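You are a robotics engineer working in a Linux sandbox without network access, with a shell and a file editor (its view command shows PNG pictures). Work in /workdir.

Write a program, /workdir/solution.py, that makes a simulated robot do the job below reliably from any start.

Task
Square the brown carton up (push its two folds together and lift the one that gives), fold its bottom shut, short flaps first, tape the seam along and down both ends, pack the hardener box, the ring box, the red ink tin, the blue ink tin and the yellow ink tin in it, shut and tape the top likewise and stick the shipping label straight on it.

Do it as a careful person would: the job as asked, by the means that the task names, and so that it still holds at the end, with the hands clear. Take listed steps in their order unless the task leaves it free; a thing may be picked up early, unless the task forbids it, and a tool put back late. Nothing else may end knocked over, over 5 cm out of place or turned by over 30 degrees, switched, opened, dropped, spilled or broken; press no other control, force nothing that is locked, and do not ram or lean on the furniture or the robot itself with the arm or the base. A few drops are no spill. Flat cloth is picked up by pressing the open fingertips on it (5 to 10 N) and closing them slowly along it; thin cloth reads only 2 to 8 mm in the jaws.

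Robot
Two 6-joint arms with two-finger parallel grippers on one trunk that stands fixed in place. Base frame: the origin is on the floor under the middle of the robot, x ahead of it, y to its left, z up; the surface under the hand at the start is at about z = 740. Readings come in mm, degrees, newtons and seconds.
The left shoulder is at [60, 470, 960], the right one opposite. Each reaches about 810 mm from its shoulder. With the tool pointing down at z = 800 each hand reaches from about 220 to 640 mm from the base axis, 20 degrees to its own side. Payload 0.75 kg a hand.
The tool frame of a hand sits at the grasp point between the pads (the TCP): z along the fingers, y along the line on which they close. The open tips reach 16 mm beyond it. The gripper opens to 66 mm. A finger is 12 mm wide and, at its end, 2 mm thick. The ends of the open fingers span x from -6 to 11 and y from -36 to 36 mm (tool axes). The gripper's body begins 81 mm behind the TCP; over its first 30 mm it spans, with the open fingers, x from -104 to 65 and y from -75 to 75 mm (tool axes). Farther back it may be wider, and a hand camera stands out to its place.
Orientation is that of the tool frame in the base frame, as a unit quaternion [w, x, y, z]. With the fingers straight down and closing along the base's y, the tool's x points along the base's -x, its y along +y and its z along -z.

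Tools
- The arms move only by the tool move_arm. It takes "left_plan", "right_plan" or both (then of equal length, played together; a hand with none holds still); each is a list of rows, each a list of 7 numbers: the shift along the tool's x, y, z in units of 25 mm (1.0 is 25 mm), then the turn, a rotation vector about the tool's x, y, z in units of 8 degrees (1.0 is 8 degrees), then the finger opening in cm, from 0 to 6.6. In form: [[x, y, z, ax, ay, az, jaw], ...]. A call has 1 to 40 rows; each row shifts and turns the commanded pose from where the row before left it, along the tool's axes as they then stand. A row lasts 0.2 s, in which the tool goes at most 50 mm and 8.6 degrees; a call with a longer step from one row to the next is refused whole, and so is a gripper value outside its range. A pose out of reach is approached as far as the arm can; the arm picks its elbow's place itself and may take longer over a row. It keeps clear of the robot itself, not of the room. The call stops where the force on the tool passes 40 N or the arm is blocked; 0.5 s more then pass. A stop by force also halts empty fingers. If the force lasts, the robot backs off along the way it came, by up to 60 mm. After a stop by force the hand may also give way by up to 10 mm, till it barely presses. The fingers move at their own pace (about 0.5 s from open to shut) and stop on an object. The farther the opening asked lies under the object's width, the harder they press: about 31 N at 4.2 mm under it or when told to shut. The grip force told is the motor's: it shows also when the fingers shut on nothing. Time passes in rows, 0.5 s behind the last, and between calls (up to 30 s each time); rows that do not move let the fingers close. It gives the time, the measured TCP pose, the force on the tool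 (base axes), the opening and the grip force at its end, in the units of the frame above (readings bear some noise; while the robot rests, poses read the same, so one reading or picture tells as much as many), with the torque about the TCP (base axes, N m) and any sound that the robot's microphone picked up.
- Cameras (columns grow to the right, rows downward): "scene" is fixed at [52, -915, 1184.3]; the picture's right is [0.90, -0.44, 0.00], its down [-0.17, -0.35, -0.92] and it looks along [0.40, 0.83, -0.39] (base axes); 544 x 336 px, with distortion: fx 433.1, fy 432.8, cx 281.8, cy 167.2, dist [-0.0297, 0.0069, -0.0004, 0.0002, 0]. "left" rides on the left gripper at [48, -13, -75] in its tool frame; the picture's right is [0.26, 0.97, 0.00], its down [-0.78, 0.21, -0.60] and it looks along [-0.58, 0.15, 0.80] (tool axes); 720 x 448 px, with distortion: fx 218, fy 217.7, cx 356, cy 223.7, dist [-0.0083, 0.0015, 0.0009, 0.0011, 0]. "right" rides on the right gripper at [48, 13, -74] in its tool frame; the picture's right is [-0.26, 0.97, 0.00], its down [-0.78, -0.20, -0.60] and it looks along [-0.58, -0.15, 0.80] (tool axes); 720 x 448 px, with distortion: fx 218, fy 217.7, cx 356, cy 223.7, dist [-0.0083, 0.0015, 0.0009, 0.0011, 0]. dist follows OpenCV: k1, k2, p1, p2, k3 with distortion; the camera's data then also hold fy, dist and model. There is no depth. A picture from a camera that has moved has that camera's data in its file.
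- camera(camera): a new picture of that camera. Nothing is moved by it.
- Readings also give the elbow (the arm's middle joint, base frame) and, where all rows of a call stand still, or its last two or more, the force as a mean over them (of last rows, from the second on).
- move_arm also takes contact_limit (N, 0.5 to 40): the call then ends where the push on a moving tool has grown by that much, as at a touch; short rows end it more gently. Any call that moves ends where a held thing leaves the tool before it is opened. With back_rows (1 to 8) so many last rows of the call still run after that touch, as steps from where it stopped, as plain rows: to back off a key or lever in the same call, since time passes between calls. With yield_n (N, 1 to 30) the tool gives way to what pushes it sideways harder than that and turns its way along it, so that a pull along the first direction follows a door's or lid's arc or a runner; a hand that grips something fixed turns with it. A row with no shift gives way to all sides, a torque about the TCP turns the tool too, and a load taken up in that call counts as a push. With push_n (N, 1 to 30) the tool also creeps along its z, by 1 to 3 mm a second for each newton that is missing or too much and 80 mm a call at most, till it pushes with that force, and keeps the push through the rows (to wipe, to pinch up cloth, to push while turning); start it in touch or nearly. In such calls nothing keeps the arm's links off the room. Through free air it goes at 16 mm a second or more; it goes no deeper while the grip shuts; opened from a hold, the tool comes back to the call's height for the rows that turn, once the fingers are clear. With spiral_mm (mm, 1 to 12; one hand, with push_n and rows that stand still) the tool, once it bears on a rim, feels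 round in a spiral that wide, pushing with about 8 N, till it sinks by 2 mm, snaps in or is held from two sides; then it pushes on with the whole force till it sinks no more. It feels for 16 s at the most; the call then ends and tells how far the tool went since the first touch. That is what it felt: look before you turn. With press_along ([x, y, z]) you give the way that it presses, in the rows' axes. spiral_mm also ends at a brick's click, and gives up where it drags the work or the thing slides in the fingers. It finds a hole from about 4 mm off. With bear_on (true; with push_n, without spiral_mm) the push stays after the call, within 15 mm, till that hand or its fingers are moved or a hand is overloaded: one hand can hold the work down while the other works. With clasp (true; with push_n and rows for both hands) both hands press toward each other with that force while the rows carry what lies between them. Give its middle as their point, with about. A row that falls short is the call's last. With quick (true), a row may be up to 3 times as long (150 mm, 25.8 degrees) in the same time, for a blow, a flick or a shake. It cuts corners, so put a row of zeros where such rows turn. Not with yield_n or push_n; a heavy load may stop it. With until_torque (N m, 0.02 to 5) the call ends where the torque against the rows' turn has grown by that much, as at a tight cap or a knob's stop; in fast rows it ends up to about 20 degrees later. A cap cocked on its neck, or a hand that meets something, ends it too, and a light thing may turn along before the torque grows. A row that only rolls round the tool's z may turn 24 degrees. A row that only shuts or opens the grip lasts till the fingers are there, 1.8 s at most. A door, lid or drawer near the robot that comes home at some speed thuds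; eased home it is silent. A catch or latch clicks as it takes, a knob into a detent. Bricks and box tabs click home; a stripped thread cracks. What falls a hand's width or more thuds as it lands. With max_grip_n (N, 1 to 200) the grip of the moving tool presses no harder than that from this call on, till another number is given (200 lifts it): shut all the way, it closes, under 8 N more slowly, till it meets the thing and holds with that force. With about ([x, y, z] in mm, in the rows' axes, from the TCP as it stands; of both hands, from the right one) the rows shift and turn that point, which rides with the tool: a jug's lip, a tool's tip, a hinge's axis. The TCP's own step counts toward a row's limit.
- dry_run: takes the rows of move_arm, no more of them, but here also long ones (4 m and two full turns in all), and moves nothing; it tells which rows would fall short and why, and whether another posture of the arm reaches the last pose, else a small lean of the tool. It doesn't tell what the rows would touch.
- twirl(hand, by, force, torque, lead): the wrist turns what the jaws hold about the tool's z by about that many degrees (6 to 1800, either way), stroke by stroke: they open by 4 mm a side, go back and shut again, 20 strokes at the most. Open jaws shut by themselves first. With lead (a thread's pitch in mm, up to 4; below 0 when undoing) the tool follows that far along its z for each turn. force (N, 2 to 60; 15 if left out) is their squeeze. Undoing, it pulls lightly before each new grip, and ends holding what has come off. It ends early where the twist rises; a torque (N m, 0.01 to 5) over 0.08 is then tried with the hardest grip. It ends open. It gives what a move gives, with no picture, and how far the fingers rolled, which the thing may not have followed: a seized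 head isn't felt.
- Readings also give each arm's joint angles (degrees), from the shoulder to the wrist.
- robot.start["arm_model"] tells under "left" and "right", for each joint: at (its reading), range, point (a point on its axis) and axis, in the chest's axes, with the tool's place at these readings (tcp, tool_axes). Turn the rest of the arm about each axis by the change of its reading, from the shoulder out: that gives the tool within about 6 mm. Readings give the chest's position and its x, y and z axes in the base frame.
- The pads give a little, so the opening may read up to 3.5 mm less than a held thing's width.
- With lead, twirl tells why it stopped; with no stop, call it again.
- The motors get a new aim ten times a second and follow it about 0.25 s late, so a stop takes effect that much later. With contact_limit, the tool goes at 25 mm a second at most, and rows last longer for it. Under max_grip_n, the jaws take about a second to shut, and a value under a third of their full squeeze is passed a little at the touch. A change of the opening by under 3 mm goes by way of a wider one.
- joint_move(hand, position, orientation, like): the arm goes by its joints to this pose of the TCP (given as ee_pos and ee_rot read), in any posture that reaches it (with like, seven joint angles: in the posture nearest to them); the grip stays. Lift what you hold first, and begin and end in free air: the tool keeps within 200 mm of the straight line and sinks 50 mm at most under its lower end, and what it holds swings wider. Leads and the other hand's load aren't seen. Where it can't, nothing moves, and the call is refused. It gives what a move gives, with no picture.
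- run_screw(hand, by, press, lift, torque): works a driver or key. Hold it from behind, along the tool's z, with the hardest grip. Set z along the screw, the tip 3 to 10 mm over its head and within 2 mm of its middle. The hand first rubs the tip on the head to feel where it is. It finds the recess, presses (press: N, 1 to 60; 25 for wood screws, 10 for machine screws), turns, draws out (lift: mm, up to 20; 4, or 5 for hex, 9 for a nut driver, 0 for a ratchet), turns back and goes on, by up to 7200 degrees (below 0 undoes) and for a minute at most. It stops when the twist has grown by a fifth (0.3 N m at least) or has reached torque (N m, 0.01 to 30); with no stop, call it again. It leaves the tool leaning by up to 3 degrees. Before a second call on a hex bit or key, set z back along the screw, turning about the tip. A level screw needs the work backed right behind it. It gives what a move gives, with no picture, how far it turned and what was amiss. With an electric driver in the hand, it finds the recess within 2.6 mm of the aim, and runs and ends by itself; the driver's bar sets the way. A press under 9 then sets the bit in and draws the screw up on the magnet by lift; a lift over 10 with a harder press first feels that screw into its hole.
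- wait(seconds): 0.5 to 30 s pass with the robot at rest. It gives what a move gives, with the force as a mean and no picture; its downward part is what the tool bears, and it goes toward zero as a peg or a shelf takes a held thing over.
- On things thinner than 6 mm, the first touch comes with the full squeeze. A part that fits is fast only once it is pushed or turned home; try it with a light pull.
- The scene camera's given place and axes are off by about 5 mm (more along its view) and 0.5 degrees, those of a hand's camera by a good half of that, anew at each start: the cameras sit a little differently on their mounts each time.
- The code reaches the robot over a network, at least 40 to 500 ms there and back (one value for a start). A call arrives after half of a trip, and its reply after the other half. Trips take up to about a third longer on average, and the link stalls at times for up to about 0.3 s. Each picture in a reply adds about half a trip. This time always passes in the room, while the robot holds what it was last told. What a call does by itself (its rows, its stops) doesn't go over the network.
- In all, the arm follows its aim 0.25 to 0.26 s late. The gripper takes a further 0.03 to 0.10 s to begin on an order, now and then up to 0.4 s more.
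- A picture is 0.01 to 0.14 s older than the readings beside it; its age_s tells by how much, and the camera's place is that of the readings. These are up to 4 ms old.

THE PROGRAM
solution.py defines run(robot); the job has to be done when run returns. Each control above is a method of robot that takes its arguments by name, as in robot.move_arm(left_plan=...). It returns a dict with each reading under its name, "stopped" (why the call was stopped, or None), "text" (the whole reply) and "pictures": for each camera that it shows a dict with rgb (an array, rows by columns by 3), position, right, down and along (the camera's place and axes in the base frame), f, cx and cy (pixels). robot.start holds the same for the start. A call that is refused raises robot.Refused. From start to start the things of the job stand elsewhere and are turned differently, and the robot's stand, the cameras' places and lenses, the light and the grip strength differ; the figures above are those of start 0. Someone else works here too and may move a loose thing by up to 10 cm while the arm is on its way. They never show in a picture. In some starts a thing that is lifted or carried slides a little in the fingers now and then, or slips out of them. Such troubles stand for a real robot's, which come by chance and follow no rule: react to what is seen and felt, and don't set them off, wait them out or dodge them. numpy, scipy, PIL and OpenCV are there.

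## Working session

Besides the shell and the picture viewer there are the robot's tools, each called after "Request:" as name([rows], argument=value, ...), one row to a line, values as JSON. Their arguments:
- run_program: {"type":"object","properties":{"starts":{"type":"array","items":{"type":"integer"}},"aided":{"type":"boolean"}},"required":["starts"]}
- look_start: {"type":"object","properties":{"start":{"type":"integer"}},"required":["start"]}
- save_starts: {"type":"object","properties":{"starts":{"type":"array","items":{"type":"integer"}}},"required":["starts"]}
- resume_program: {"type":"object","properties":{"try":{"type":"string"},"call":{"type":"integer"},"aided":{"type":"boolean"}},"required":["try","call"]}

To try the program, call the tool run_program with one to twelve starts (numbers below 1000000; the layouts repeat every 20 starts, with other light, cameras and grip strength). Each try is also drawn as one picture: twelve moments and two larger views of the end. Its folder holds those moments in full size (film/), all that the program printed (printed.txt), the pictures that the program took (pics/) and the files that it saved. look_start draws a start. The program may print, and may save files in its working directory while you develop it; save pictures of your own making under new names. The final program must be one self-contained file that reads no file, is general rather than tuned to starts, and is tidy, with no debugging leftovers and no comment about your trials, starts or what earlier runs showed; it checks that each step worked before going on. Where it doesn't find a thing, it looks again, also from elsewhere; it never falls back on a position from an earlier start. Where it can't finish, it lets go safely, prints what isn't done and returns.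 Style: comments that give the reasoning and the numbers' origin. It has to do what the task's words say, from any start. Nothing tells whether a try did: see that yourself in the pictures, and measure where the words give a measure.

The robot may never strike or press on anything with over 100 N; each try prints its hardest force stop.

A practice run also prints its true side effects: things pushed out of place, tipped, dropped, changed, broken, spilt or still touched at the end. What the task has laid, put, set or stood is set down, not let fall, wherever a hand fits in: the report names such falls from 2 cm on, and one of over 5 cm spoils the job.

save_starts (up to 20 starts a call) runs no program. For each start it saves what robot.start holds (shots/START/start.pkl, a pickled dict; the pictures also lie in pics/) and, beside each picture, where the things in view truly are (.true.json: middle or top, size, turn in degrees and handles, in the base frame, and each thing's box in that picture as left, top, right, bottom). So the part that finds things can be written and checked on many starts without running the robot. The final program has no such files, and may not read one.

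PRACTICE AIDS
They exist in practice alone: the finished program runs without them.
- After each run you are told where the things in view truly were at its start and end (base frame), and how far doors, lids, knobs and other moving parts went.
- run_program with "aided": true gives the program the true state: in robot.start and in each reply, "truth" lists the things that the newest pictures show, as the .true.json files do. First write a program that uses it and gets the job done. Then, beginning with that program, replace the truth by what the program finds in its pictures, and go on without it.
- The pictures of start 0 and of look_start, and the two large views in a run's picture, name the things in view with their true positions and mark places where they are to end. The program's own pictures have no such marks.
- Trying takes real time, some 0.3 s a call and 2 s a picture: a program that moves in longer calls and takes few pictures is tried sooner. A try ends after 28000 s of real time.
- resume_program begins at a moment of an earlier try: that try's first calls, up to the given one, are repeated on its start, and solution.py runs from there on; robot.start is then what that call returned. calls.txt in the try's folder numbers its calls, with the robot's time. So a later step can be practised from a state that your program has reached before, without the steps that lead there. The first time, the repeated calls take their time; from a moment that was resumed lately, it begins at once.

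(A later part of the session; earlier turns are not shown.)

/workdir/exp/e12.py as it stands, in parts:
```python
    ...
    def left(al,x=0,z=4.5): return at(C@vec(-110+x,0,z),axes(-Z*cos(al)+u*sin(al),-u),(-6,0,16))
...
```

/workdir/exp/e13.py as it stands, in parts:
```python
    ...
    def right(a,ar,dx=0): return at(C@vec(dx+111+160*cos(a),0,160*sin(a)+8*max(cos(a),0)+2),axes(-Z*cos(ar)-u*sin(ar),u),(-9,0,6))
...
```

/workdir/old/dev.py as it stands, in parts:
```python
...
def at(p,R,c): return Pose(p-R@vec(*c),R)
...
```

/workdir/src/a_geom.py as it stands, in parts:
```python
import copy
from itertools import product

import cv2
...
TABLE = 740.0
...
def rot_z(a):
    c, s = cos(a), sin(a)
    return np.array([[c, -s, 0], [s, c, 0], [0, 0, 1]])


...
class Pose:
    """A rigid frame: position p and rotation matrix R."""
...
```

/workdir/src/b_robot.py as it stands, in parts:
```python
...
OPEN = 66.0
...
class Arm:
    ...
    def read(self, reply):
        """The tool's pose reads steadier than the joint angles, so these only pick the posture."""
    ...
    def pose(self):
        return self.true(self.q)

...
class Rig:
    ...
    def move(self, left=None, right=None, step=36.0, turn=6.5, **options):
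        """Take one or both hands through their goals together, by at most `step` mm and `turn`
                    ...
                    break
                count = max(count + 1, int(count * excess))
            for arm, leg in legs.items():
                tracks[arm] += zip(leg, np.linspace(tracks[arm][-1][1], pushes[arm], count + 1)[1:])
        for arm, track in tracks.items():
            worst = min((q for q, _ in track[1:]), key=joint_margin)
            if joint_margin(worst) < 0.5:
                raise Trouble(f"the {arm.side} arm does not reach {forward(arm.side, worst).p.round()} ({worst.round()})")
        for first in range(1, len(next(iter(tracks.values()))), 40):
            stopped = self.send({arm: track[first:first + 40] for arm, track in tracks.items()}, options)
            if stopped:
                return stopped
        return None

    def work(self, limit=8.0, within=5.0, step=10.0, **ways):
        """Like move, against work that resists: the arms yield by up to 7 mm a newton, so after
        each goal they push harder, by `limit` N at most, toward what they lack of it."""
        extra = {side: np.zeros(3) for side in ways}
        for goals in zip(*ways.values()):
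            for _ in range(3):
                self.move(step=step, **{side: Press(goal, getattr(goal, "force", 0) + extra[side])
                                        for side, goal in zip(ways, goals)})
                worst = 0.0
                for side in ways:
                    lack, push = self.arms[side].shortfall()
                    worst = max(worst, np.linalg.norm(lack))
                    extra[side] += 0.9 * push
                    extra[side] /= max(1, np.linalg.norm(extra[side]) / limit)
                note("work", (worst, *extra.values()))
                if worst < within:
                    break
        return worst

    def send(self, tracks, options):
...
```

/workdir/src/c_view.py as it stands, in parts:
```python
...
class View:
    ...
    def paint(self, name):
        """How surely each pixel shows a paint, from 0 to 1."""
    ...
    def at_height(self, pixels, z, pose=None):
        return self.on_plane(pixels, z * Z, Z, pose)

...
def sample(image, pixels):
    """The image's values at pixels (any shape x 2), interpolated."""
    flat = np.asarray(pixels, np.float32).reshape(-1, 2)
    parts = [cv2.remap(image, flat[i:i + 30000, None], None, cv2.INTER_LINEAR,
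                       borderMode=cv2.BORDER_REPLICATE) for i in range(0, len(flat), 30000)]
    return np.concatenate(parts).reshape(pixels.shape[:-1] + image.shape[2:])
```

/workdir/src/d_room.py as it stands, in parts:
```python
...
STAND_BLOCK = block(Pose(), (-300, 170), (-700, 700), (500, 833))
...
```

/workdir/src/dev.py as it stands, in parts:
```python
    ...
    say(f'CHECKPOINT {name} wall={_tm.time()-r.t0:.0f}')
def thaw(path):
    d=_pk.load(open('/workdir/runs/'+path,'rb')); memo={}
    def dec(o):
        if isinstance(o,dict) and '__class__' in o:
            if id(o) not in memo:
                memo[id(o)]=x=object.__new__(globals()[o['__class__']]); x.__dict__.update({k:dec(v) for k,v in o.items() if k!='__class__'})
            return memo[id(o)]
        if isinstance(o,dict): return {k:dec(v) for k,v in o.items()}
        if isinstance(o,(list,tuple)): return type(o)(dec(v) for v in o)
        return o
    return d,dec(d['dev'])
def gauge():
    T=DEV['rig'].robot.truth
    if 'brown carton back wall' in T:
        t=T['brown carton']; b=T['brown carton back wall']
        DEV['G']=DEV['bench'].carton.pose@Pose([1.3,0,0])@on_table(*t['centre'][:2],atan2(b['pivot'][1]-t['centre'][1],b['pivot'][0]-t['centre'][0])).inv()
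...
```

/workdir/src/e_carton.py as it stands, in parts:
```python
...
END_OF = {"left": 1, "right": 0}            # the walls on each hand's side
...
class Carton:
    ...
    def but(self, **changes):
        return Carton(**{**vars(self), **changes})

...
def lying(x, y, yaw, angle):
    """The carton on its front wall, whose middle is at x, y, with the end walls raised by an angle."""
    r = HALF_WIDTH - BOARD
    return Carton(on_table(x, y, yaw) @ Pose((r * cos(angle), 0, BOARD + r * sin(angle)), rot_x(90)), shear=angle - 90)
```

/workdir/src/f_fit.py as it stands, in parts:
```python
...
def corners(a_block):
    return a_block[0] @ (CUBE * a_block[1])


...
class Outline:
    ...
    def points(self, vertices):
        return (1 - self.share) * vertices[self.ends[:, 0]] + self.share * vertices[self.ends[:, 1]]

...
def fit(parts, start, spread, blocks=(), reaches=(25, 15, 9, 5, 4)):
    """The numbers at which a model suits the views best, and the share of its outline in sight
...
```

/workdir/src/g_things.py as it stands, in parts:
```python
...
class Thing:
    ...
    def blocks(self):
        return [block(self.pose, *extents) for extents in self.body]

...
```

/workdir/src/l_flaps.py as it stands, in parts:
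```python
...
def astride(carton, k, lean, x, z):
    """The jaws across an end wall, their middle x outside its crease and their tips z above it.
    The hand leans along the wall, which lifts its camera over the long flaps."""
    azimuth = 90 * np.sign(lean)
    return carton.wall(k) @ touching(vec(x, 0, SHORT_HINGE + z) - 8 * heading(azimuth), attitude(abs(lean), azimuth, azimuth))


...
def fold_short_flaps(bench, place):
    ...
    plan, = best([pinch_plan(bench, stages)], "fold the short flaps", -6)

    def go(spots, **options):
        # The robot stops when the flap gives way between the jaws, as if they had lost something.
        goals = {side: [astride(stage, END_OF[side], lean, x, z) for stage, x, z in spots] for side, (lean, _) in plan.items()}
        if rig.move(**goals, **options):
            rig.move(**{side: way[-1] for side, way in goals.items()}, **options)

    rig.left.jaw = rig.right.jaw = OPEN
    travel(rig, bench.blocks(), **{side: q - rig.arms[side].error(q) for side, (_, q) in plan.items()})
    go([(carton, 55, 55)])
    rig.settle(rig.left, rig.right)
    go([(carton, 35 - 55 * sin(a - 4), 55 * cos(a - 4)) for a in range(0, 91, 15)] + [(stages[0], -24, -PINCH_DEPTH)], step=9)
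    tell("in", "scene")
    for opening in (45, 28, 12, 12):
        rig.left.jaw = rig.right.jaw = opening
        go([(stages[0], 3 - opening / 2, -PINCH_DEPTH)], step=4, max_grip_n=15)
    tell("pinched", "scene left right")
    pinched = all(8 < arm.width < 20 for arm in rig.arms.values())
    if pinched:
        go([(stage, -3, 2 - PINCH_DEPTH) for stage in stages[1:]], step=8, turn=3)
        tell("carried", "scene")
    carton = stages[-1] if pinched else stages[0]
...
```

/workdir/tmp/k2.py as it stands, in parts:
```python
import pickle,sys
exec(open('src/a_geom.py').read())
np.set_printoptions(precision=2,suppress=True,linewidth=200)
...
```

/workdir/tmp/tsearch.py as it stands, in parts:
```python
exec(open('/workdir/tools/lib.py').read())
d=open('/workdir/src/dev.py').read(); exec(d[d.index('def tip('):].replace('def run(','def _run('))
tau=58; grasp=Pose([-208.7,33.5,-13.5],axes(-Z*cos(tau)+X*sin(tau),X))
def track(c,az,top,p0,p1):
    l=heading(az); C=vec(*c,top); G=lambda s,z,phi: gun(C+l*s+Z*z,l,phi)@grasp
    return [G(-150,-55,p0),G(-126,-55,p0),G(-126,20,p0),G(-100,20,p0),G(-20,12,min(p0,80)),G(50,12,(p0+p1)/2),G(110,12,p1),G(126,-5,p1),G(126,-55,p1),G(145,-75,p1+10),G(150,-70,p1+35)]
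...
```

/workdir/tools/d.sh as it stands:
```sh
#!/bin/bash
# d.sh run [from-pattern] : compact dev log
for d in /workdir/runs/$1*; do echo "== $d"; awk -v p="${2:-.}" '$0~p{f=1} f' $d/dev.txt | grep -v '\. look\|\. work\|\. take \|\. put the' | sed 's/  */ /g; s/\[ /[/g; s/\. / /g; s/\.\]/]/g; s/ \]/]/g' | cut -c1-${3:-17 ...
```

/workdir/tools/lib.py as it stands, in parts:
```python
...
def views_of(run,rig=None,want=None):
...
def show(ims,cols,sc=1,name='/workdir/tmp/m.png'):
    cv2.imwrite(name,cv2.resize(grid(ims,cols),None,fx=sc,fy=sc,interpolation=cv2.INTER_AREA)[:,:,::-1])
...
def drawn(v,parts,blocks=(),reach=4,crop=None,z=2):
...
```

Request:
resume_program(try="047_start14", call=61, aided=true)

```text
start 14: the program ran to its end; ended at 235 s after 89 calls; force stops 0; side effects: none; picture: runs/048_start14/film.png
truly, at the start (base frame, mm): brown carton middle [430.0, -120.0, 742.0], turned -90.0 degrees; hardener box middle [532.0, 246.0, 756.0], turned 84.0 degrees; brown carton inside top [385.0, -120.0, 823.0], turned -90.0 degrees; ring box middle [452.0, 120.0, 752.0], turned -109.0 degrees; ink tin middle [364.0, 134.0, 760.0], turned 41.0 degrees; ink tin middle [356.0, 317.0, 760.0], turned -73.0 degrees; ink tin middle [320.0, 224.0, 760.0], turned -2.0 degrees; shipping label middle [570.0, 110.0, 815.0], turned -90.0 degrees; brown carton left bottom flap middle [343.0, -90.0, 748.0], turned to 0.0 degrees (shut 90.0, open 0.0); brown carton front bottom flap middle [339.0, -120.0, 742.0], turned to 0.0 degrees (shut 90.0, open 0.0); brown carton left wall middle [430.0, -90.0, 748.0], turned to 2.0 degrees (shut 90.0, open 0.0); brown carton back bottom flap middle [339.0, -280.0, 751.0], turned to 0.0 degrees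 (shut 90.0, open 0.0); label feeder middle [596.0, 110.0, 777.0], turned -90.0 degrees; brown carton left top flap middle [517.0, -90.0, 748.0], turned to 0.0 degrees (shut 90.0, open 0.0); brown carton back wall middle [430.0, -280.0, 751.0], turned to 178.0 degrees (shut 90.0, open 0.0); brown carton front top flap middle [521.0, -120.0, 742.0], turned to 0.0 degrees (shut 90.0, open 0.0)
truly, at the end (base frame, mm): brown carton middle [314.0, -134.0, 871.0], turned -45.0 degrees; brown carton inside top [373.0, -77.0, 916.0], turned -45.0 degrees; shipping label middle [570.0, 110.0, 815.0], turned -90.0 degrees; brown carton back bottom flap middle [436.0, -24.0, 963.0], turned to -0.2 degrees (shut 90.0, open 0.0); brown carton front bottom flap middle [314.0, -134.0, 963.0], turned to -0.2 degrees (shut 90.0, open 0.0); brown carton right bottom flap middle [427.0, -129.0, 909.0], turned to 103.0 degrees (shut 90.0, open 0.0); brown carton right wall middle [454.0, -159.0, 871.0], turned to 87.5 degrees (shut 90.0, open 0.0); brown carton left bottom flap middle [323.0, -29.0, 909.0], turned to 102.9 degrees (shut 90.0, open 0.0); brown carton back wall middle [436.0, -24.0, 871.0], turned to 92.5 degrees (shut 90.0, open 0.0); brown carton left wall middle [297.0, 1.0, 871.0], turned to 87.5 degrees (shut 90.0, open 0.0); brown carton right top flap middle [453.0, -159.0, 784.0], turned to -0.0 degrees (shut 90.0, open 0.0); brown carton back top flap middle [435.0, -24.0, 780.0], turned to 1.0 degrees (shut 90.0, open 0.0); label feeder middle [596.0, 110.0, 777.0], turned -90.0 degrees; brown carton left top flap middle [297.0, 1.0, 784.0], turned to 0.0 degrees (shut 90.0, open 0.0); brown carton front top flap middle [315.0, -134.0, 780.0], turned to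 0.4 degrees (shut 90.0, open 0.0); red tape gun middle [459.0, -526.0, 769.0], turned 10.0 degrees
truly, parts that move: brown carton left bottom flap turns from 90 (shut) to 0 (open) degrees: 0 at the start, 0 to 168 on the way, 102.9 at the end; brown carton front bottom flap turns from 90 (shut) to 0 (open) degrees: 0 at the start, -0.2 to 0.1 on the way, -0.2 at the end; brown carton left wall turns from 90 (shut) to 0 (open) degrees: 2 at the start, 2 to 113.5 on the way, 87.5 at the end; brown carton back bottom flap turns from 90 (shut) to 0 (open) degrees: 0 at the start, -0.2 to 0 on the way, -0.2 at the end; brown carton left top flap turns from 90 (shut) to 0 (open) degrees: 0 at the start, 0 to 0 on the way, 0 at the end; brown carton back wall turns from 90 (shut) to 0 (open) degrees: 178 at the start, 45 to 178 on the way, 92.5 at the end; brown carton front top flap turns from 90 (shut) to 0 (open) degrees: 0 at the start, -0.3 to 1.6 on the way, 0.4 at the end; brown carton back top flap turns from 90 (shut) to 0 (open) degrees: 0 at the start, -0.4 to 1 on the way, 1 at the end
ion.py", line 1974, in run
    try: main(DEV['bench'])
         ~~~~^^^^^^^^^^^^^^
  File "solution.py", line 1988, in main
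    fold_short_flaps(bench,place); bench.sight_standing((15,15,5,5)); checkpoint('short')
                                   ~~~~~~~~~~~~~~~~~~~~^^^^^^^^^^^^^
  File "solution.py", line 1319, in sight_standing
    self.sight_carton(model, [*carton.place, carton.shear, *carton.upper], [20, 20, 8, 4, *flaps])
    ~~~~~~~~~~~~~~~~~^^^^^^^^^^^^^^^^^^^^^^^^^^^^^^^^^^^^^^^^^^^^^^^^^^^^^^^^^^^^^^^^^^^^^^^^^^^^^
  File "solution.py", line 1309, in sight_carton
    raise Trouble("the carton does not stand as it should")
<run_path>.Trouble: the carton does not stand as it should
```

```bash
cd /workdir; tools/d.sh 048_start14 '' 190
```

```text
== /workdir/runs/048_start14
[61 96s]  square the carton up 16.83 [400 -80 -80]
[61 96s]  slide the carton along 11.41 P[-87 -5 21]z[0.44, 0.32, -0.84]y-144 [54 43 75 0 29 0]
[61 96s]  slide the carton along 24.50 P[201 -1 28]z[-0.03, 0.08, -1.0]y-68 [22 19 110 0 46 -0]
[65 102s]  carton 0.79 [-0 -0.8 0]
[74 113s]  carton 0.75 [-0.9 -5.7 0]
[84 126s] rise: L err[-0.3 0.8 0.7] F[-7 25 10] w65 R err[-2.7 5.4 -1.2] F[5 -17 -2] w66 | C[413 -156 753] y-78.5 W 6/6 B 0 0 0? 0 T 0 -0 0? 0?
[86 135s] rise: L err[-0.5 0.8 1.4] F[-0 3 7] w65 R err[1.8 -5.9 -1] F[-4 -4 9] w66 | C[400 -88 826] y-78.7 W 86/86 B 0 0 0? 0 T 0 -0 0? 0
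[89 138s] alone: L err[-1.6 -0 1.9] F[2 -2 -1] w65 R err[2 -5.1 -1.2] F[-5 -5 8] w66 | C[400 -87 824] y-78.9 W 84/84 B 0 0 0? 0 T 0 -0 0? 0
[91 141s] 115: L err[-3 0.4 1.9] F[3 -2 -2] w65 R err[1.2 1.7 2.6] F[-2 -0 6] w66 | C[392 -47 817] y-78.6 W 114/114 B 0 0 0? 0 T 0? -0 0? 0
[94 150s] over: L err[-3.3 1.2 1.8] F[2 -1 -2] w65 R err[3.6 -2.9 1.3] F[-4 -4 3] w66 | C[391 -39 808] y-78.3 W 114/135 B 0 0 0 0 T 0? -0 0 0
[99 158s]  carton 0.72 [401 -88 -78 90]
[99 158s] squared: L err[-0.8 0.4 0.7] F[0 1 -2] w65 R err[-0.6 -7.6 0.2] F[3 2 1] w66 | C[400 -89 824] y-78.4 W 90/90 B 0 0 0 0 T 0 -0 0? 0
[100 159s] CHECKPOINT square wall=60
[100 159s]  tape the carton 23.95 [380 -75 -28]
[100 159s]  stand the carton on end 20.97
[110 177s] clasp: L err[-0.9 -0.3 -0.5] F[-3 9 3] w64 R err[1.1 0.7 1.6] F[0 -7 -2] w66 | C[401 -90 824] y-78.4 W 90/90 B 0 0 0 0 T 0 -0 0? 0
[112 180s] mid: L err[-5.5 -1 -4.1] F[1 2 -4] w65 R err[-3.4 0.4 -1.3] F[0 -6 -2] w66 | C[371 -84 910] y-74.7 W 89/89 B 0 0 0 0 T 0 -0 0? 0
[114 183s] over: L err[-4.7 -0.3 -1.8] F[-2 4 2] w65 R err[-4.8 0.8 -2.6] F[-3 -7 -0] w66 | C[344 -77 890] y-72.0 W 90/90 B 0 0 0 0 T 0 -0 0? 0
[115 187s]  place [350 -75 -72]
[123 199s]  carton 0.70 [348 -78 -73 1 3 -2 0 -0]
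[123 199s] seen: L err[-2.2 1.9 -0] F[-1 -1 -2] w65 R err[0.2 -4.1 -1.5] F[0 -0 -2] w66 | C[346 -78 871] y-73.1 W 91/91 B 0 0 0 0 T 0 -0 -0 1
[124 200s] CHECKPOINT stood wall=93
[124 200s]  fold the short flaps 20.25
[130 212s] in: L err[1.2 0.7 2.5] F[1 -0 4] w65 R err[3 -1.9 3.9] F[1 0 5] w66 | C[349 -81 871] y-73.9 W 88/88 B 123 120 -0 -0 T 0 -0 1 0
[134 216s] stopped: stopped in row 1 (left hand): the held thing left the tool; the commanded pose is now the measured one
[135 217s] stopped: stopped in row 2 (right hand): the held thing left the tool; the commanded pose is now the measured one
[138 217s] pinched: L err[0 0 0] F[0 0 -0] w12 R err[0 0 0] F[-0 2 2] w16 | C[342 -78 871] y-73.7 W 91/91 B 165 163 -0 -0 T 0 -0 1 0
[139 220s] stopped: stopped in row 8 (right hand): the held thing left the tool; the commanded pose is now the measured one
[140 220s] stopped: stopped in row 2 (right hand): the held thing left the tool; the commanded pose is now the measured one
[141 220s] carried: L err[0 0 0] F[1 -2 -0] w13 R err[0 0 0] F[1 2 1] w16 | C[357 -76 877] y-59.7 W 90/90 B 164 158 -0 -0 T 0 -0 1 0
[146 230s]  carton 0.44 [378 -80 -44 -0 90 91 1 1]
[146 230s]  carton 0.45 [378 -79 -44 -0 112 17 1 -1]
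[150 235s]  carton 0.49 [377 -78 -45 -1 89 91 0 -0]
[150 235s]  carton 0.48 [377 -79 -45 -1 94 19 -0 -1]
[150 235s] ion.py", line 1974, in run
 try: main(DEV['bench'])
 ~~~~^^^^^^^^^^^^^^
 File "solution.py", line 1988, in main
 fold_short_flaps(bench,place); bench.sight_standing((15,15,5,5)); checkpoint('short')
 ~~~~~~~~~~~~~~~~~~~~^^^^^^^^^^^^^
 File "solution.py", line 1319, in sight_standing
 self.sight_carton(model, [*carton.place, carton.shear, *carton.upper], [20, 20, 8, 4, *flaps])
 ~~~~~~~~~~~~~~~~~^^^^^^^^^^^^^^^^^^^^^^^^^^^^^^^^^^^^^^^^^^^^^^^^^^^^^^^^^^^^^^^^^^^^^^^^^^^^^
 File "solution.py", line 1309, in sight_carton
 raise Trouble("the carton does not stand as it should")
<run_path>.Trouble: the carton does not stand as it should
```

```bash
cd /workdir; cat src/f_fit.py src/c_view.py; cat tools/lib.py
```

```text
# ----------------------------------------------------------------------------------------------
# Finding things: a model's outline is laid on the edges of its paint in several pictures.
# ----------------------------------------------------------------------------------------------

CUBE = np.array([(x, y, z) for x in (-1, 1) for y in (-1, 1) for z in (-1, 1)], float)


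def corners(a_block):
    return a_block[0] @ (CUBE * a_block[1])


def drum(x, y, radius, heights):
    return np.array([(x + radius * cos(a), y + radius * sin(a), z) for z in heights for a in range(0, 360, 15)])


def hidden(eye, points, blocks):
    """Whether a block stands between the eye and each point."""
    behind = np.zeros(points.shape[:-1], bool)
    for pose, half in blocks:
        start = pose.inv() @ eye
        way = pose.inv() @ points - start + 1e-9
        a, b = (-half - start) / way, (half - start) / way
        enters, leaves = np.minimum(a, b).max(-1), np.maximum(a, b).min(-1)
        behind |= (enters < leaves) & (leaves > 0) & (enters < 0.99)
    return behind


class Outline:
    """Points on the outline of some convex solids in a view, and the paint's edge near each,
    sought `reach` mm to both sides. `open` tells the points in sight, `found` those with an edge."""

    def __init__(self, view, solids, paint, reach, blocks=()):
        self.view = view
        vertices = np.vstack(solids)
        pixels = view.project(vertices)
        cover = np.zeros(view.free.shape, np.float32)
        rows, first = [np.zeros((0, 5))], 0
        for solid in solids:
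            own = pixels[first:first + len(solid)]
            view.fill(cover, solid, 1)
            if own.min() > -9e3:
                hull = cv2.convexHull(np.float32(own), returnPoints=False)[:, 0]
                for i, j in zip(hull, np.roll(hull, -1)):
                    side = own[j] - own[i]
                    count = int(np.clip(np.linalg.norm(side) / 6, 1, 40))
                    outward = unit(vec(side[1], -side[0]) + 1e-9)
                    rows.append([(first + i, first + j, (k + 0.5) / count, *outward) for k in range(count)])
            first += len(solid)
        rows = np.vstack(rows + [np.zeros(5)])
        self.ends, self.share, self.normal = rows[:, :2].astype(int), rows[:, 2:3], rows[:, 3:]
        points = self.points(vertices)
        at = view.project(points)
        self.open = (view.inside(at, 5) & (sample(cover, at + 2.5 * self.normal) < 0.3)
                     & (sample(cover, at - 1.5 * self.normal) > 0.5) & (sample(view.free, at) > 0.99)
                     & ~hidden(view.pose.p, points, blocks))
        self.mm = np.linalg.norm(points - view.pose.p, axis=1) / view.focal[0]      # per pixel
        offset, self.found = self.seek(at, view.paint(paint), np.clip(reach / self.mm, 3, 50))
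        self.found &= self.open
        self.edge = at + offset[:, None] * self.normal
        if reach < 8:
            self.edge += self.sharpen()[:, None] * self.normal

    def points(self, vertices):
        return (1 - self.share) * vertices[self.ends[:, 0]] + self.share * vertices[self.ends[:, 1]]

    def seek(self, at, paint, reach):
        """Along each normal, where the paint drops most from one stretch to the next."""
        span = 24 if reach.mean() < 8 else 12
        steps = np.arange(-30 - span, 30 + span) + 0.5
        line = at[:, None] + (steps * reach[:, None] / 30)[..., None] * self.normal[:, None]
        usable = self.view.inside(line) & (sample(self.view.free, line) > 0.99)

        def stretches(values):
            sums = np.cumsum(np.pad(values, ((0, 0), (1, 0))), axis=1)
            return (sums[:, span:] - sums[:, :-span]) / span

        means, sight = stretches(sample(paint, line)), stretches(usable)
        drop = (means[:, :-span] - means[:, span:]) * (sight[:, :-span] + sight[:, span:] > 1.99)
        best = np.argmax(drop - 0.2 * np.abs(np.linspace(-1, 1, 61)), axis=1)
        return (best - 30) * reach / 30, (drop[np.arange(len(at)), best] > 0.5) & (best % 60 > 0)

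    def sharpen(self):
        """The last fraction of a pixel: where the colour is halfway from inside to outside."""
        steps = np.arange(-2.75, 3, 0.5)
        colours = sample(np.float32(self.view.rgb), self.edge[:, None] + steps[:, None] * self.normal[:, None])
        inner, outer = colours[:, :2].mean(1), colours[:, -2:].mean(1)
        change = inner - outer
        part = ((colours - outer[:, None]) * change[:, None]).sum(2) / ((change ** 2).sum(1)[:, None] + 1)
        return np.clip(part, 0, 1).sum(1) * 0.5 - 3

    def misses(self, vertices):
        """Pixels from the model's outline to the edges found."""
        at = self.view.project(self.points(vertices)[self.found])
        return ((at - self.edge[self.found]) * self.normal[self.found]).sum(1)


def fit(parts, start, spread, blocks=(), reaches=(25, 15, 9, 5, 4)):
    """The numbers at which a model suits the views best, and the share of its outline in sight
    that then lies on an edge. parts(numbers) lists views, paint and solids for each of its parts;
    `spread` is how far each number may be expected to lie from `start`."""
    start, spread = np.array(start, float), np.array(spread, float)
    change = np.zeros(len(start))
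    for reach in reaches:
        outlines = [[Outline(view, solids, paint, reach, blocks) for view in views]
                    for views, paint, solids in parts(start + change * spread)]
        scale = max(0.7, reach / 6)

        def misses(trial):
            shapes = [np.vstack(solids) for _, _, solids in parts(start + trial * spread)]
            return np.concatenate([o.misses(shape) for shape, group in zip(shapes, outlines) for o in group])

        def cost(trial):
            # Stray edges count less and less. Neighbouring points err alike, hence the 0.4.
            m = misses(trial)
            return np.r_[0.4 * np.sign(m) * np.sqrt(np.log1p((m / scale) ** 2)), trial]

        change = least_squares(cost, change, method="lm", max_nfev=6 * (len(start) + 1),
                               xtol=1e-3, ftol=1e-3).x
    in_sight = sum(o.open.sum() for group in outlines for o in group)
    return start + change * spread, (np.abs(misses(change)) < 2).sum() / max(in_sight, 12)


def cover_best(views, paint, solids, start, spread):
    """A rough fit from far off: the numbers at which solids(numbers) cover most of the paint and
    least else. Each round scatters its trials like the best of the round before."""
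    scale, chance = 0.25, np.random.default_rng(0)
    gains = [cv2.resize((2 * view.paint(paint) - 1) * view.free, None, fx=scale, fy=scale,
                        interpolation=cv2.INTER_AREA) for view in views]

    def gain(numbers):
        total, model = 0.0, solids(numbers)
        for view, worth in zip(views, gains):
            cover = np.zeros_like(worth)
            for solid in model:
                view.fill(cover, solid, 1, scale)
            total += (cover * worth).sum()
        return total

    for _ in range(8):
        good = sorted(chance.normal(start, spread, (120, len(start))), key=gain)[-15:]
        start, spread = np.mean(good, 0), 1.2 * np.std(good, 0)
    return start


class Plan:
    """A paint as seen from above on a level plane: from -1 (absent in all views) to 1."""

    CELL = 3.0

    def __init__(self, views, paint, z, x=(130, 760), y=(-820, 520), blocks=()):
        xs, ys = np.meshgrid(np.arange(*x, self.CELL), np.arange(*y, self.CELL), indexing="ij")
        self.points = np.stack([xs, ys, np.full(xs.shape, z)], -1)
        votes, weights = np.zeros(xs.shape), np.full(xs.shape, 0.1)
        for view in views:
            pixels, ray = view.project(self.points), view.pose.p - self.points
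            # Steep views count more: in them an error of height or of tilt shifts things least.
            weight = (view.inside(pixels) * sample(view.free, pixels) * ray[..., 2] ** 2 / (ray ** 2).sum(-1)
                      * ~hidden(view.pose.p, self.points, [STAND_BLOCK, *blocks]))
            votes += weight * (2 * sample(view.paint(paint), pixels) - 1)
            weights += weight
        self.image = np.float32(votes / weights)

    def match(self, faces, yaws, rim=20):
        """x, y and yaw at which convex faces with a bare rim round them suit best, and how well."""
        half = int((max(np.linalg.norm(face[:, :2], axis=1).max() for face in faces) + rim) / self.CELL) + 1
        padded, best = np.pad(self.image, half), (None, -9)
        for yaw in yaws:
            inner = np.zeros((2 * half + 1,) * 2, np.float32)
            for face in faces:
                cells = (face @ rot_z(yaw).T)[:, 1::-1] / self.CELL + half
                cv2.fillConvexPoly(inner, cv2.convexHull(np.int32(np.round(cells))), 1)
            size = 2 * int(rim / self.CELL) + 1
            outer = cv2.dilate(inner, cv2.getStructuringElement(cv2.MORPH_ELLIPSE, (size, size))) - inner
            score = cv2.matchTemplate(padded, (inner / inner.sum() - outer / outer.sum()) / 2, cv2.TM_CCORR)
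            if score.max() > best[1]:
                best = vec(*self.points[np.unravel_index(score.argmax(), score.shape)][:2], yaw), score.max()
        return best


# ----------------------------------------------------------------------------------------------
# Pictures
# ----------------------------------------------------------------------------------------------

# A finger as its hand's camera sees it: z, half width and thickness of some sections. The rail
# that carries the fingers covers the picture from this part of its height on.
FINGER = [(17, 8, 3), (-10, 16, 13), (-28, 22, 22), (-40, 26, 29), (-52, 28, 32), (-76, 20, 34)]
RAIL_ROW = 0.9
SPHERE = np.array([unit((x, y, z)) for x in (-1, 0, 1) for y in (-1, 0, 1) for z in (-1, 0, 1) if x or y or z])

# Paints once the table is white: hue, its tolerance, least and greatest saturation, least and
# greatest brightness (the table's is 1). The limits lie midway between a thing and its ground.
PAINTS = {"card": (32, 9, 0.18, 0.55, 0.25, 9), "taped card": (32, 10, 0.18, 9, 0.22, 9),
          "tape": (32, 9, 0.52, 9, 0.15, 9), "orange": (20, 8, 0.42, 9, 0.2, 9),
          "red": (356, 13, 0.22, 9, 0.2, 9), "yellow": (50, 10, 0.25, 9, 0.4, 9),
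          "blue": (224, 16, 0.27, 9, 0.62, 9), "green": (145, 30, 0.25, 9, 0.12, 9),
          "dark": (0, 999, -9, 0.45, -9, 0.62), "light": (0, 999, -9, 0.15, 0.6, 9)}


def ramp(x, middle, width):
    return np.clip((x - middle) / width + 0.5, 0, 1)


class View:
    """One picture with its lens and the pose of its camera (x right, y down, z along)."""

    def __init__(self, rig, camera, picture):
        self.rgb = np.ascontiguousarray(picture["rgb"])
        self.height, self.width = self.rgb.shape[:2]
        self.focal = vec(picture["f"], picture.get("fy", picture["f"]))
        self.centre = vec(picture["cx"], picture["cy"])
        self.dist = np.array(picture.get("dist", np.zeros(5)), float)
        self.told = camera_pose(picture)
        self.rig, self.camera = rig, camera
        self.arm = rig.arms.get(camera)
        if self.arm:
            self.q = self.arm.q
            self.crept = forward(camera, self.q).inv() @ self.told @ self.arm.eye.inv()     # since its reading
        self.place()
        self.free = self.uncovered()
        self.paints = {}

    def paint(self, name):
        """How surely each pixel shows a paint, from 0 to 1."""
        if name not in self.paints:
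            hue, tolerance, pale, deep, dark, bright = PAINTS[name]
            rgb = cv2.GaussianBlur(np.float32(self.rgb / self.rig.white[self.camera]), (0, 0), 0.6)
            h, s, v = cv2.split(cv2.cvtColor(rgb, cv2.COLOR_RGB2HSV))
            self.paints[name] = np.minimum.reduce([
                ramp(np.abs(wrap(h - hue)), tolerance, -5), ramp(s, pale, 0.16), ramp(s, deep, -0.1),
                ramp(v, dark, 0.15), ramp(v, bright, -0.15)])
        return self.paints[name]

    def place(self):
        """Put the camera where the calibration, as it now stands, has it."""
        if self.arm:
            self.tool = self.arm.true(self.q) @ self.crept
            self.pose = self.tool @ self.arm.eye @ self.rig.mounts[self.camera]
        else:
            self.pose = self.told @ self.rig.mounts[self.camera]

    def uncovered(self):
        """1 where no part of the robot is in the way."""
        free = np.ones((self.height, self.width), np.float32)
        for arm in self.rig.arms.values():
            if arm is self.arm:
                free[int(RAIL_ROW * self.height):] = 0
                for side in (-1, 1):
                    self.fill(free, self.tool @ [(x, side * (arm.width / 2 + y), z) for z, half, thick in FINGER
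                                                 for x in (-half, half) for y in (-1, thick)], 0)
                continue
            for ball in balls_of(arm):
                if (ball[:3] - self.pose.p) @ self.pose.R[:, 2] > 2 * ball[3]:
                    self.fill(free, ball[:3] + (ball[3] + 8) * SPHERE, 0)
        return free

    def fill(self, image, points, value, scale=1.0):
        """Paint the outline of a convex body into an image of `scale` times the picture's size."""
        pixels = self.project(points)
        pixels = (pixels[pixels[:, 0] > -9e3] + 0.5) * scale - 0.5
        if len(pixels) > 2:
            cv2.fillConvexPoly(image, cv2.convexHull(np.int32(np.round(pixels * 16))), value, shift=4)

    def project(self, points, pose=None):
        """Pixels of base-frame points. Points behind the camera land far outside the picture."""
        c = (pose or self.pose).inv() @ np.asarray(points, float)
        xy = np.clip(c[..., :2] / np.maximum(c[..., 2:], 1e-3), -20, 20)
        x, y = xy[..., 0], xy[..., 1]
        k1, k2, p1, p2, k3 = self.dist
        r2 = np.minimum(x * x + y * y, 5.0)
        gain = 1 + r2 * (k1 + r2 * (k2 + r2 * k3))
        bent = np.stack([x * gain + 2 * p1 * x * y + p2 * (r2 + 2 * x * x),
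                         y * gain + p1 * (r2 + 2 * y * y) + 2 * p2 * x * y], -1)
        return np.where(c[..., 2:] > 1, bent * self.focal + self.centre, -1e4)

    def rays(self, pixels, pose=None):
        K = np.array([[self.focal[0], 0, self.centre[0]], [0, self.focal[1], self.centre[1]], [0, 0, 1]])
        xy = cv2.undistortPoints(np.asarray(pixels, float).reshape(-1, 1, 2), K, self.dist)[:, 0]
        return np.column_stack([xy, np.ones(len(xy))]) @ (pose or self.pose).R.T

    def on_plane(self, pixels, point, normal=Z, pose=None):
        """Where the rays through pixels meet a plane."""
        rays, eye = self.rays(pixels, pose), (pose or self.pose).p
        return eye + rays * ((point - eye) @ normal / (rays @ normal))[:, None]

    def at_height(self, pixels, z, pose=None):
        return self.on_plane(pixels, z * Z, Z, pose)

    def inside(self, pixels, margin=2):
        return ((pixels[..., 0] >= margin) & (pixels[..., 0] < self.width - 1 - margin)
                & (pixels[..., 1] >= margin) & (pixels[..., 1] < self.height - 1 - margin))


def sample(image, pixels):
    """The image's values at pixels (any shape x 2), interpolated."""
    flat = np.asarray(pixels, np.float32).reshape(-1, 2)
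    parts = [cv2.remap(image, flat[i:i + 30000, None], None, cv2.INTER_LINEAR,
                       borderMode=cv2.BORDER_REPLICATE) for i in range(0, len(flat), 30000)]
    return np.concatenate(parts).reshape(pixels.shape[:-1] + image.shape[2:])
import pickle,sys,glob,json,os
for _f in sorted(glob.glob('/workdir/src/[a-y]_*.py')): exec(compile(open(_f).read(),_f,'exec'))
np.set_printoptions(precision=1,suppress=True,linewidth=200)
def load(run):
    d=pickle.load(open(run+'/log.pkl','rb'))
    return d['start'],d['log']
def pic(run,e):
    (c,p),=e['reply']['pictures'].items()
    return c,dict(p,rgb=cv2.imread(run+'/'+p['file'])[:,:,::-1])
def aims(st,L):
    """yield (entry, {side:(q,q_aim)}) for the move calls of a whole (not resumed) run"""
    A={s:forward(s,np.delete(st[s+'_joint angles'],2)) for s in SIDES}
    for e in L:
        if e['call']!='move_arm': continue
        r=e['reply'];o={}
        for s in SIDES:
            q=np.delete(r[s+'_joint angles'],2)
            for row in e['kw'].get(s+'_plan',[]): A[s]=A[s]@Pose(vec(*row[:3])*25,from_rotvec(vec(*row[3:6])*8))
            if r['stopped']: A[s]=forward(s,q)
            o[s]=(q,inverse(s,A[s],q))
        yield e,o
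def survey_dir(s): return f'/workdir/runs/{40+s//10:03d}_start{s}'
def all_truth(st,L):
    T={}
    for r in [st]+[e['reply'] for e in L]:
        for t in r.get('truth',[]): T[(t['name'],tuple(t['centre'])) if t['name']=='ink tin' else t['name']]=t
    return T
class _Still:
    def __init__(self,st): self.start=st
def views_of(run,rig=None,want=None):
    st,L=load(run); rig=rig or Rig(_Still(st)); out=[]
    for a in rig.arms.values(): a.read(st)
    for e in L:
        if e['call']=='camera':
            if want is None or e['n'] in want:
                c,p=pic(run,e); v=View(rig,c,p); v.n=e['n']; v.truth=e['reply'].get('truth'); out.append(v)
        elif 'left_joint angles' in e['reply']:
            for a in rig.arms.values(): a.read(e['reply']); a.jaw=a.width
    return rig,out,all_truth(st,L)
def grid(ims,cols):
    h=max(i.shape[0] for i in ims); w=max(i.shape[1] for i in ims); M=np.zeros((h*-(-len(ims)//cols),w*cols,3),np.uint8)
    for k,i in enumerate(ims): M[k//cols*h:k//cols*h+i.shape[0],k%cols*w:k%cols*w+i.shape[1]]=i if i.ndim==3 else i[...,None]
    return M
def show(ims,cols,sc=1,name='/workdir/tmp/m.png'):
    cv2.imwrite(name,cv2.resize(grid(ims,cols),None,fx=sc,fy=sc,interpolation=cv2.INTER_AREA)[:,:,::-1])
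def calibrated(s):
    rig,V,T=views_of(survey_dir(s)); d=pickle.load(open(f'/workdir/tmp/cal{s}.pkl','rb')); rig.white=d['white']
    for k,a in rig.arms.items(): a.offsets,a.sag,b=d['cal'][k]; a.base=Pose(*b)
    for k,m in d['mounts'].items(): rig.mounts[k]=Pose(*m)
    for v in V: v.place()
    return rig,V,T,d['flat']
def drawn(v,parts,blocks=(),reach=4,crop=None,z=2):
    im=cv2.resize(v.rgb,None,fx=z,fy=z,interpolation=cv2.INTER_CUBIC); allp=[]
    for paint,solids in parts:
        o=Outline(v,solids,paint,reach,blocks); at=v.project(o.points(np.vstack(solids)))
        for a,e,op,f in zip(at,o.edge,o.open,o.found):
            if op: cv2.circle(im,tuple(np.int32(np.round((a+.5)*z-.5))),1,(0,255,0) if f and np.linalg.norm(a-e)<2 else (255,0,255),-1); allp.append(a)
    if crop:
        c=np.mean(allp,0) if allp else vec(360,224); x=int(np.clip(c[0]-crop/2,0,v.width-crop)*z); y=int(np.clip(c[1]-crop/2,0,v.height-crop)*z)
        im=im[y:y+int(crop*z),x:x+int(crop*z)]
    return im
```

```bash
cd /workdir; cat >> tools/lib.py <<'E'
def state(path):
    g=globals(); src=open('/workdir/src/dev.py').read(); g['_pk']=pickle
    exec(src[src.index('def thaw'):src.index('def gauge')],g)
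    return thaw(path)[1]
def seen(ck,run,want):
    D=state(ck); rig,V,T=views_of('/workdir/runs/'+run,D['rig'],want); return D,D['bench'],V
E
cat > tmp/t21.py <<'E'
exec(open('tools/lib.py').read())
D,b,V=seen('048_start14/ck_stood.pkl','048_start14',[144,145,146,148,149,150])
c=b.carton.at(377,-79,-45).but(upper=[103,103,0,0],shear=-1)
show([drawn(v,[('taped card',[corners(p) for p in c.blocks])],z=1) for v in V],2,0.9)
E
python3 tmp/t21.py
```

```text
(no output)
```

View /workdir/tmp/m.png

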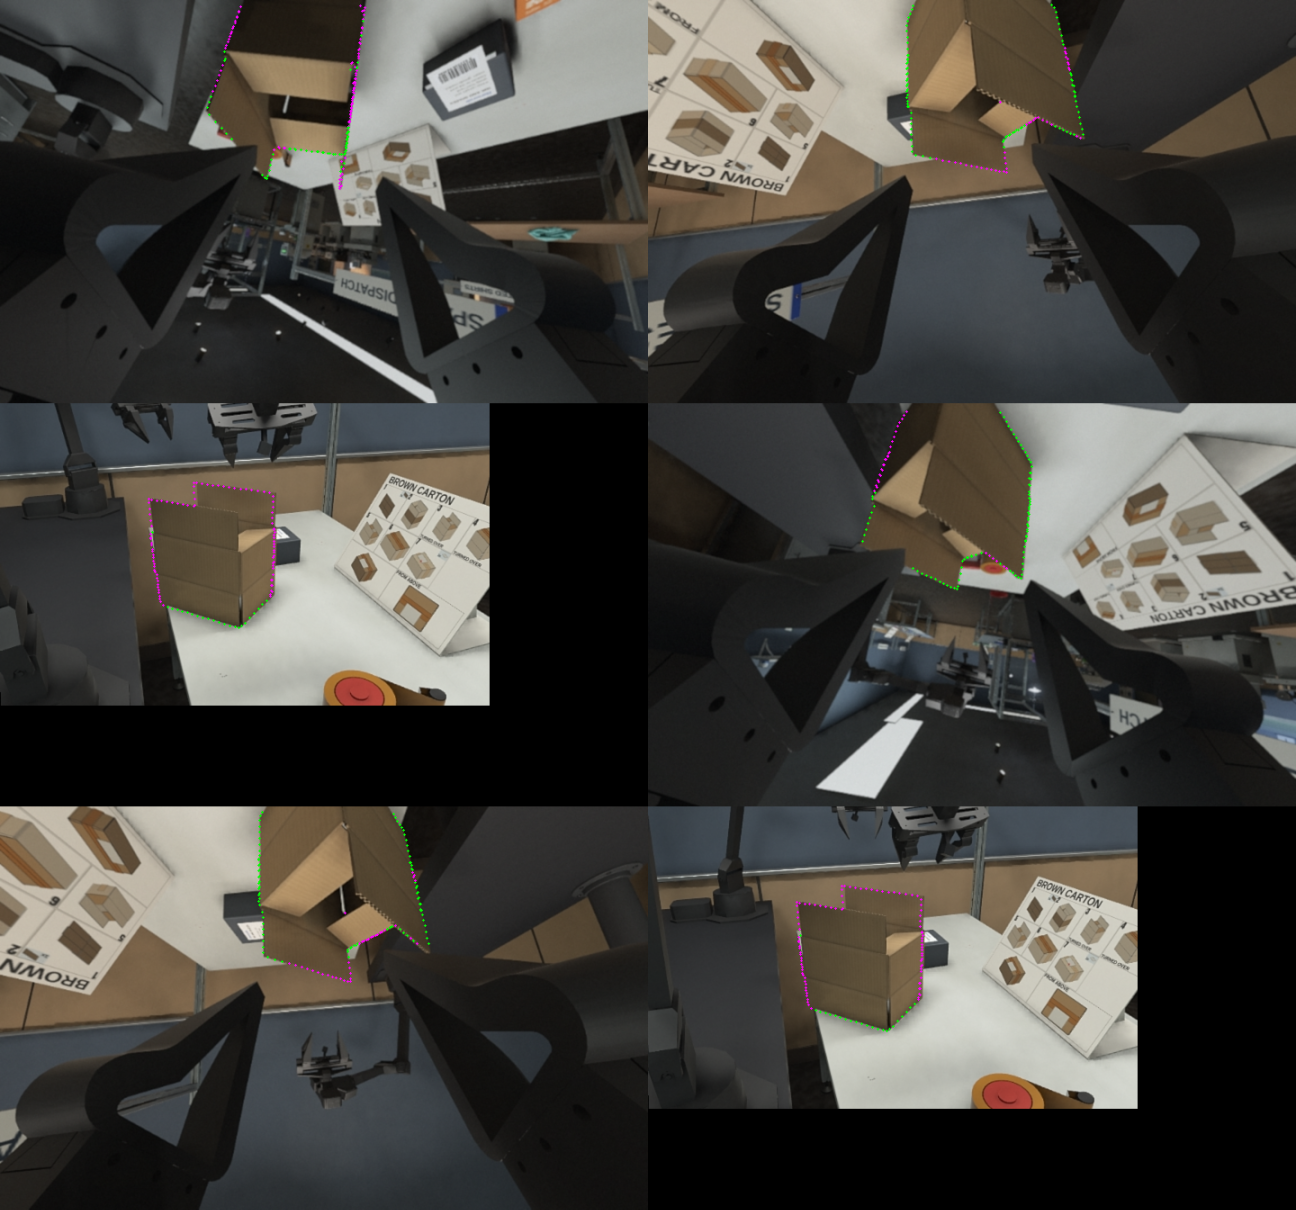

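```bash
cd /workdir; python3 - <<'E'
p='src/f_fit.py'; s=open(p).read()
s=s.replace('''        self.found &= self.open
''','''        self.found &= self.open
        # The room's walls are as brown as the carton: beyond the table, an edge may not show.
        x, y, _ = view.at_height(at, TABLE).T
        beyond = (x < 300) | (x > 780) | (y > 400) | (points[:, 2] > view.pose.p[2])
        self.open &= self.found | ~beyond | (sample(view.paint(paint), at + 4 * self.normal) < 0.4)
''')
open(p,'w').write(s)
p='src/c_view.py'; s=open(p).read()
s=s.replace('"taped card": (32, 10, 0.18, 9, 0.22, 9)','"taped card": (32, 10, 0.18, 9, 0.14, 9)')
open(p,'w').write(s)
p='src/b_robot.py'; s=open(p).read()
old=s[s.index("        for first in range(1, len(next("):s.index("    def work(")]
s=s.replace(old,'''        first = 1
        while first < len(track):
            stopped = self.send({arm: track[first:first + 40] for arm, track in tracks.items()}, options)
            if not stopped:
                first += 40
            elif "left the tool" in stopped and all(arm.held is None for arm in tracks):
                # The robot also stops when a flap gives way between the jaws.
                first += int(re.search(r"row (\\d+)", stopped)[1])
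            else:
                return stopped
        return None

''')
open(p,'w').write(s)
p='src/a_geom.py'; s=open(p).read()
s=s.replace("import copy\n","import copy\nimport re\n")
open(p,'w').write(s)
p='src/l_flaps.py'; s=open(p).read()
old=s[s.index("        # The robot stops when the flap gives way"):s.index("    rig.left.jaw = rig.right.jaw = OPEN\n    travel")]
s=s.replace(old,'''        rig.move(**{side: [astride(stage, END_OF[side], lean, x, z) for stage, x, z in spots]
                    for side, (lean, _) in plan.items()}, **options)

''')
s=s.replace("for opening in (45, 28, 12, 12):","for opening in (45, 28, 14, 14):")
open(p,'w').write(s)
E
cat > tmp/t21.py <<'E'
exec(open('tools/lib.py').read())
D,b,V=seen('048_start14/ck_stood.pkl','048_start14',[97,98,99,121,122,123,144,145,146,148,149,150])
c=b.carton
def model(n): return c.but(pose=Pose((*n[:2], c.pose.p[2]), rot_z(n[2])),shear=n[3], upper=n[4:])
bl=[STAND_BLOCK,*b.blocks(b.carton)]
print(fit(lambda n:[(V[:3],'taped card',[corners(p) for p in lying(*n).blocks])],[400,-85,-80,85],[20,25,6,25],bl))
for vs,st in ((V[3:6],[350,-75,-72,0,0,0,0,0]),(V[6:9],[380,-75,-28,0,90,90,0,0]),(V[9:],[380,-75,-28,0,90,90,0,0]),(V[6:9],[380,-175,-28,0,90,90,0,0]),(V[6:9],[380,-75,-45,0,90,90,49,49]),(V[3:6],[350,-75,-72,0,90,90,0,0])):
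    print(fit(lambda n:[(vs,'taped card',[corners(p) for p in model(n).blocks])],st,[20,20,8,4,15,15,5,5],bl))
E
python3 tmp/t21.py; cat exp/e26.py exp/e28.py exp/e29.py
```

```text
(array([401.2, -88.6, -78.5,  90.5]), np.float64(0.8710691823899371))
(array([347.6, -78.5, -73. ,   1.4,   3.1,  -3.6,   0.3,  -0.3]), np.float64(0.8952702702702703))
(array([377.6, -78.7, -44.4,  -0.8,  89.3,  91.1,   1.3,  -0.6]), np.float64(0.6907216494845361))
(array([376.5, -78. , -45.1,  -1.5,  89.1,  90.2,  -0.5,   0.7]), np.float64(0.8249027237354085))
(array([ 378.8, -144.9,  -22. ,    2. ,   90.4,   90. ,    0. ,   -0. ]), np.float64(0.22764227642276422))
(array([377.7, -78.7, -44.5,  -0.8,  90.2,  90.9,  48. ,  48.8]), np.float64(0.4913494809688581))
(array([347.8, -78.4, -72.9,   1.2,  90. ,  90. ,   0.4,  -0.5]), np.float64(0.7352941176470589))

RESUME='035_start4/ck_held.pkl'
def main(rig,st):
    L,R=rig.left,rig.right
    B=upside(rig); u=B.R[:,0]; l=-u; E=B.p+u*113.75+Z*52.3
    tau=58; grasp=Pose([-208.7,33.5,-13.5],axes(-Z*cos(tau)+X*sin(tau),X)); R.touch_point=grasp.inv().p
    rig.move(right=gun(E+u*20-Z*80,l,100)@grasp,step=10); rig.settle(R)
    z=-80
    for F in (3,6,9,12):
        rig.move(right=Press(gun(E+u*12+Z*z,l,100)@grasp,F*l),step=6); rig.stay(R,5); z+=15
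        rig.move(right=Press(gun(E+u*12+Z*z,l,100)@grasp,F*l),step=6); gshow(rig,f'F{F}',grasp); print('      lack',R.shortfall())
    checkpoint(rig,'wall')
    rig.move(right=Press(gun(E+u*12+Z*0,l,100)@grasp,4*l),step=6); gshow(rig,'up',grasp); print('      lack',R.shortfall())
    rig.move(right=gun(E+u*12+Z*30,l,100)@grasp,step=6); gshow(rig,'free',grasp); print('      lack',R.shortfall())
    checkpoint(rig,'free')

RESUME='037_start4/ck_low.pkl'
def main(rig,st):
    L,R=rig.left,rig.right
    B=upside(rig); u=B.R[:,0]; l=-u; E=B.p+u*113.75+Z*52.3
    tau=58; grasp=Pose([-208.7,33.5,-13.5],axes(-Z*cos(tau)+X*sin(tau),X))
    def G(s,z,phi): return gun(E+l*(227.5+s)+Z*z,l,phi)@grasp
    side=np.cross(Z,l); print(side)
    rig.move(right=G(55,-30,100),step=5)
    travel(rig,L,watch('left',B.p+l*230+Z*50+side*150,B.p+l*140+Z*30),ITEMS+carton_blocks(B,bottom=(90,90)))
    gshow(rig,'start',grasp,'left')
    checkpoint(rig,'out')
    for s in (48,42,36,30,24):
        rig.move(right=G(s,-32,100),step=3); gshow(rig,f'{s}',grasp,'left');print('      lack',R.shortfall())
    checkpoint(rig,'low')
    rig.move(right=[G(60,-30,100),G(70,20,100)],step=8); gshow(rig,'away',grasp,'scene left')

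RESUME='037_start4/ck_low.pkl'
def main(rig,st):
    L,R=rig.left,rig.right
    B=upside(rig); u=B.R[:,0]; l=-u; E=B.p+u*113.75+Z*52.3
    tau=58; grasp=Pose([-208.7,33.5,-13.5],axes(-Z*cos(tau)+X*sin(tau),X))
    def G(s,z,phi): return gun(E+l*(227.5+s)+Z*z,l,phi)@grasp
    side=-np.cross(Z,l)
    rig.move(right=G(55,-30,100),step=5)
    travel(rig,L,watch('left',B.p+l*240+Z*90+side*130,B.p+l*130+Z*30),ITEMS+carton_blocks(B,bottom=(90,90)))
    gshow(rig,'start',grasp,'left')
    for s in (36,30,24):
        rig.move(right=G(s,-32,100),step=3); gshow(rig,f'{s}',grasp,'left')
    rig.move(right=[G(60,-30,100),G(70,40,100)],step=8); gshow(rig,'away',grasp,'left')
    rig.robot.wait(seconds=3); gshow(rig,'away',grasp,'left')
    checkpoint(rig,'cut')
```

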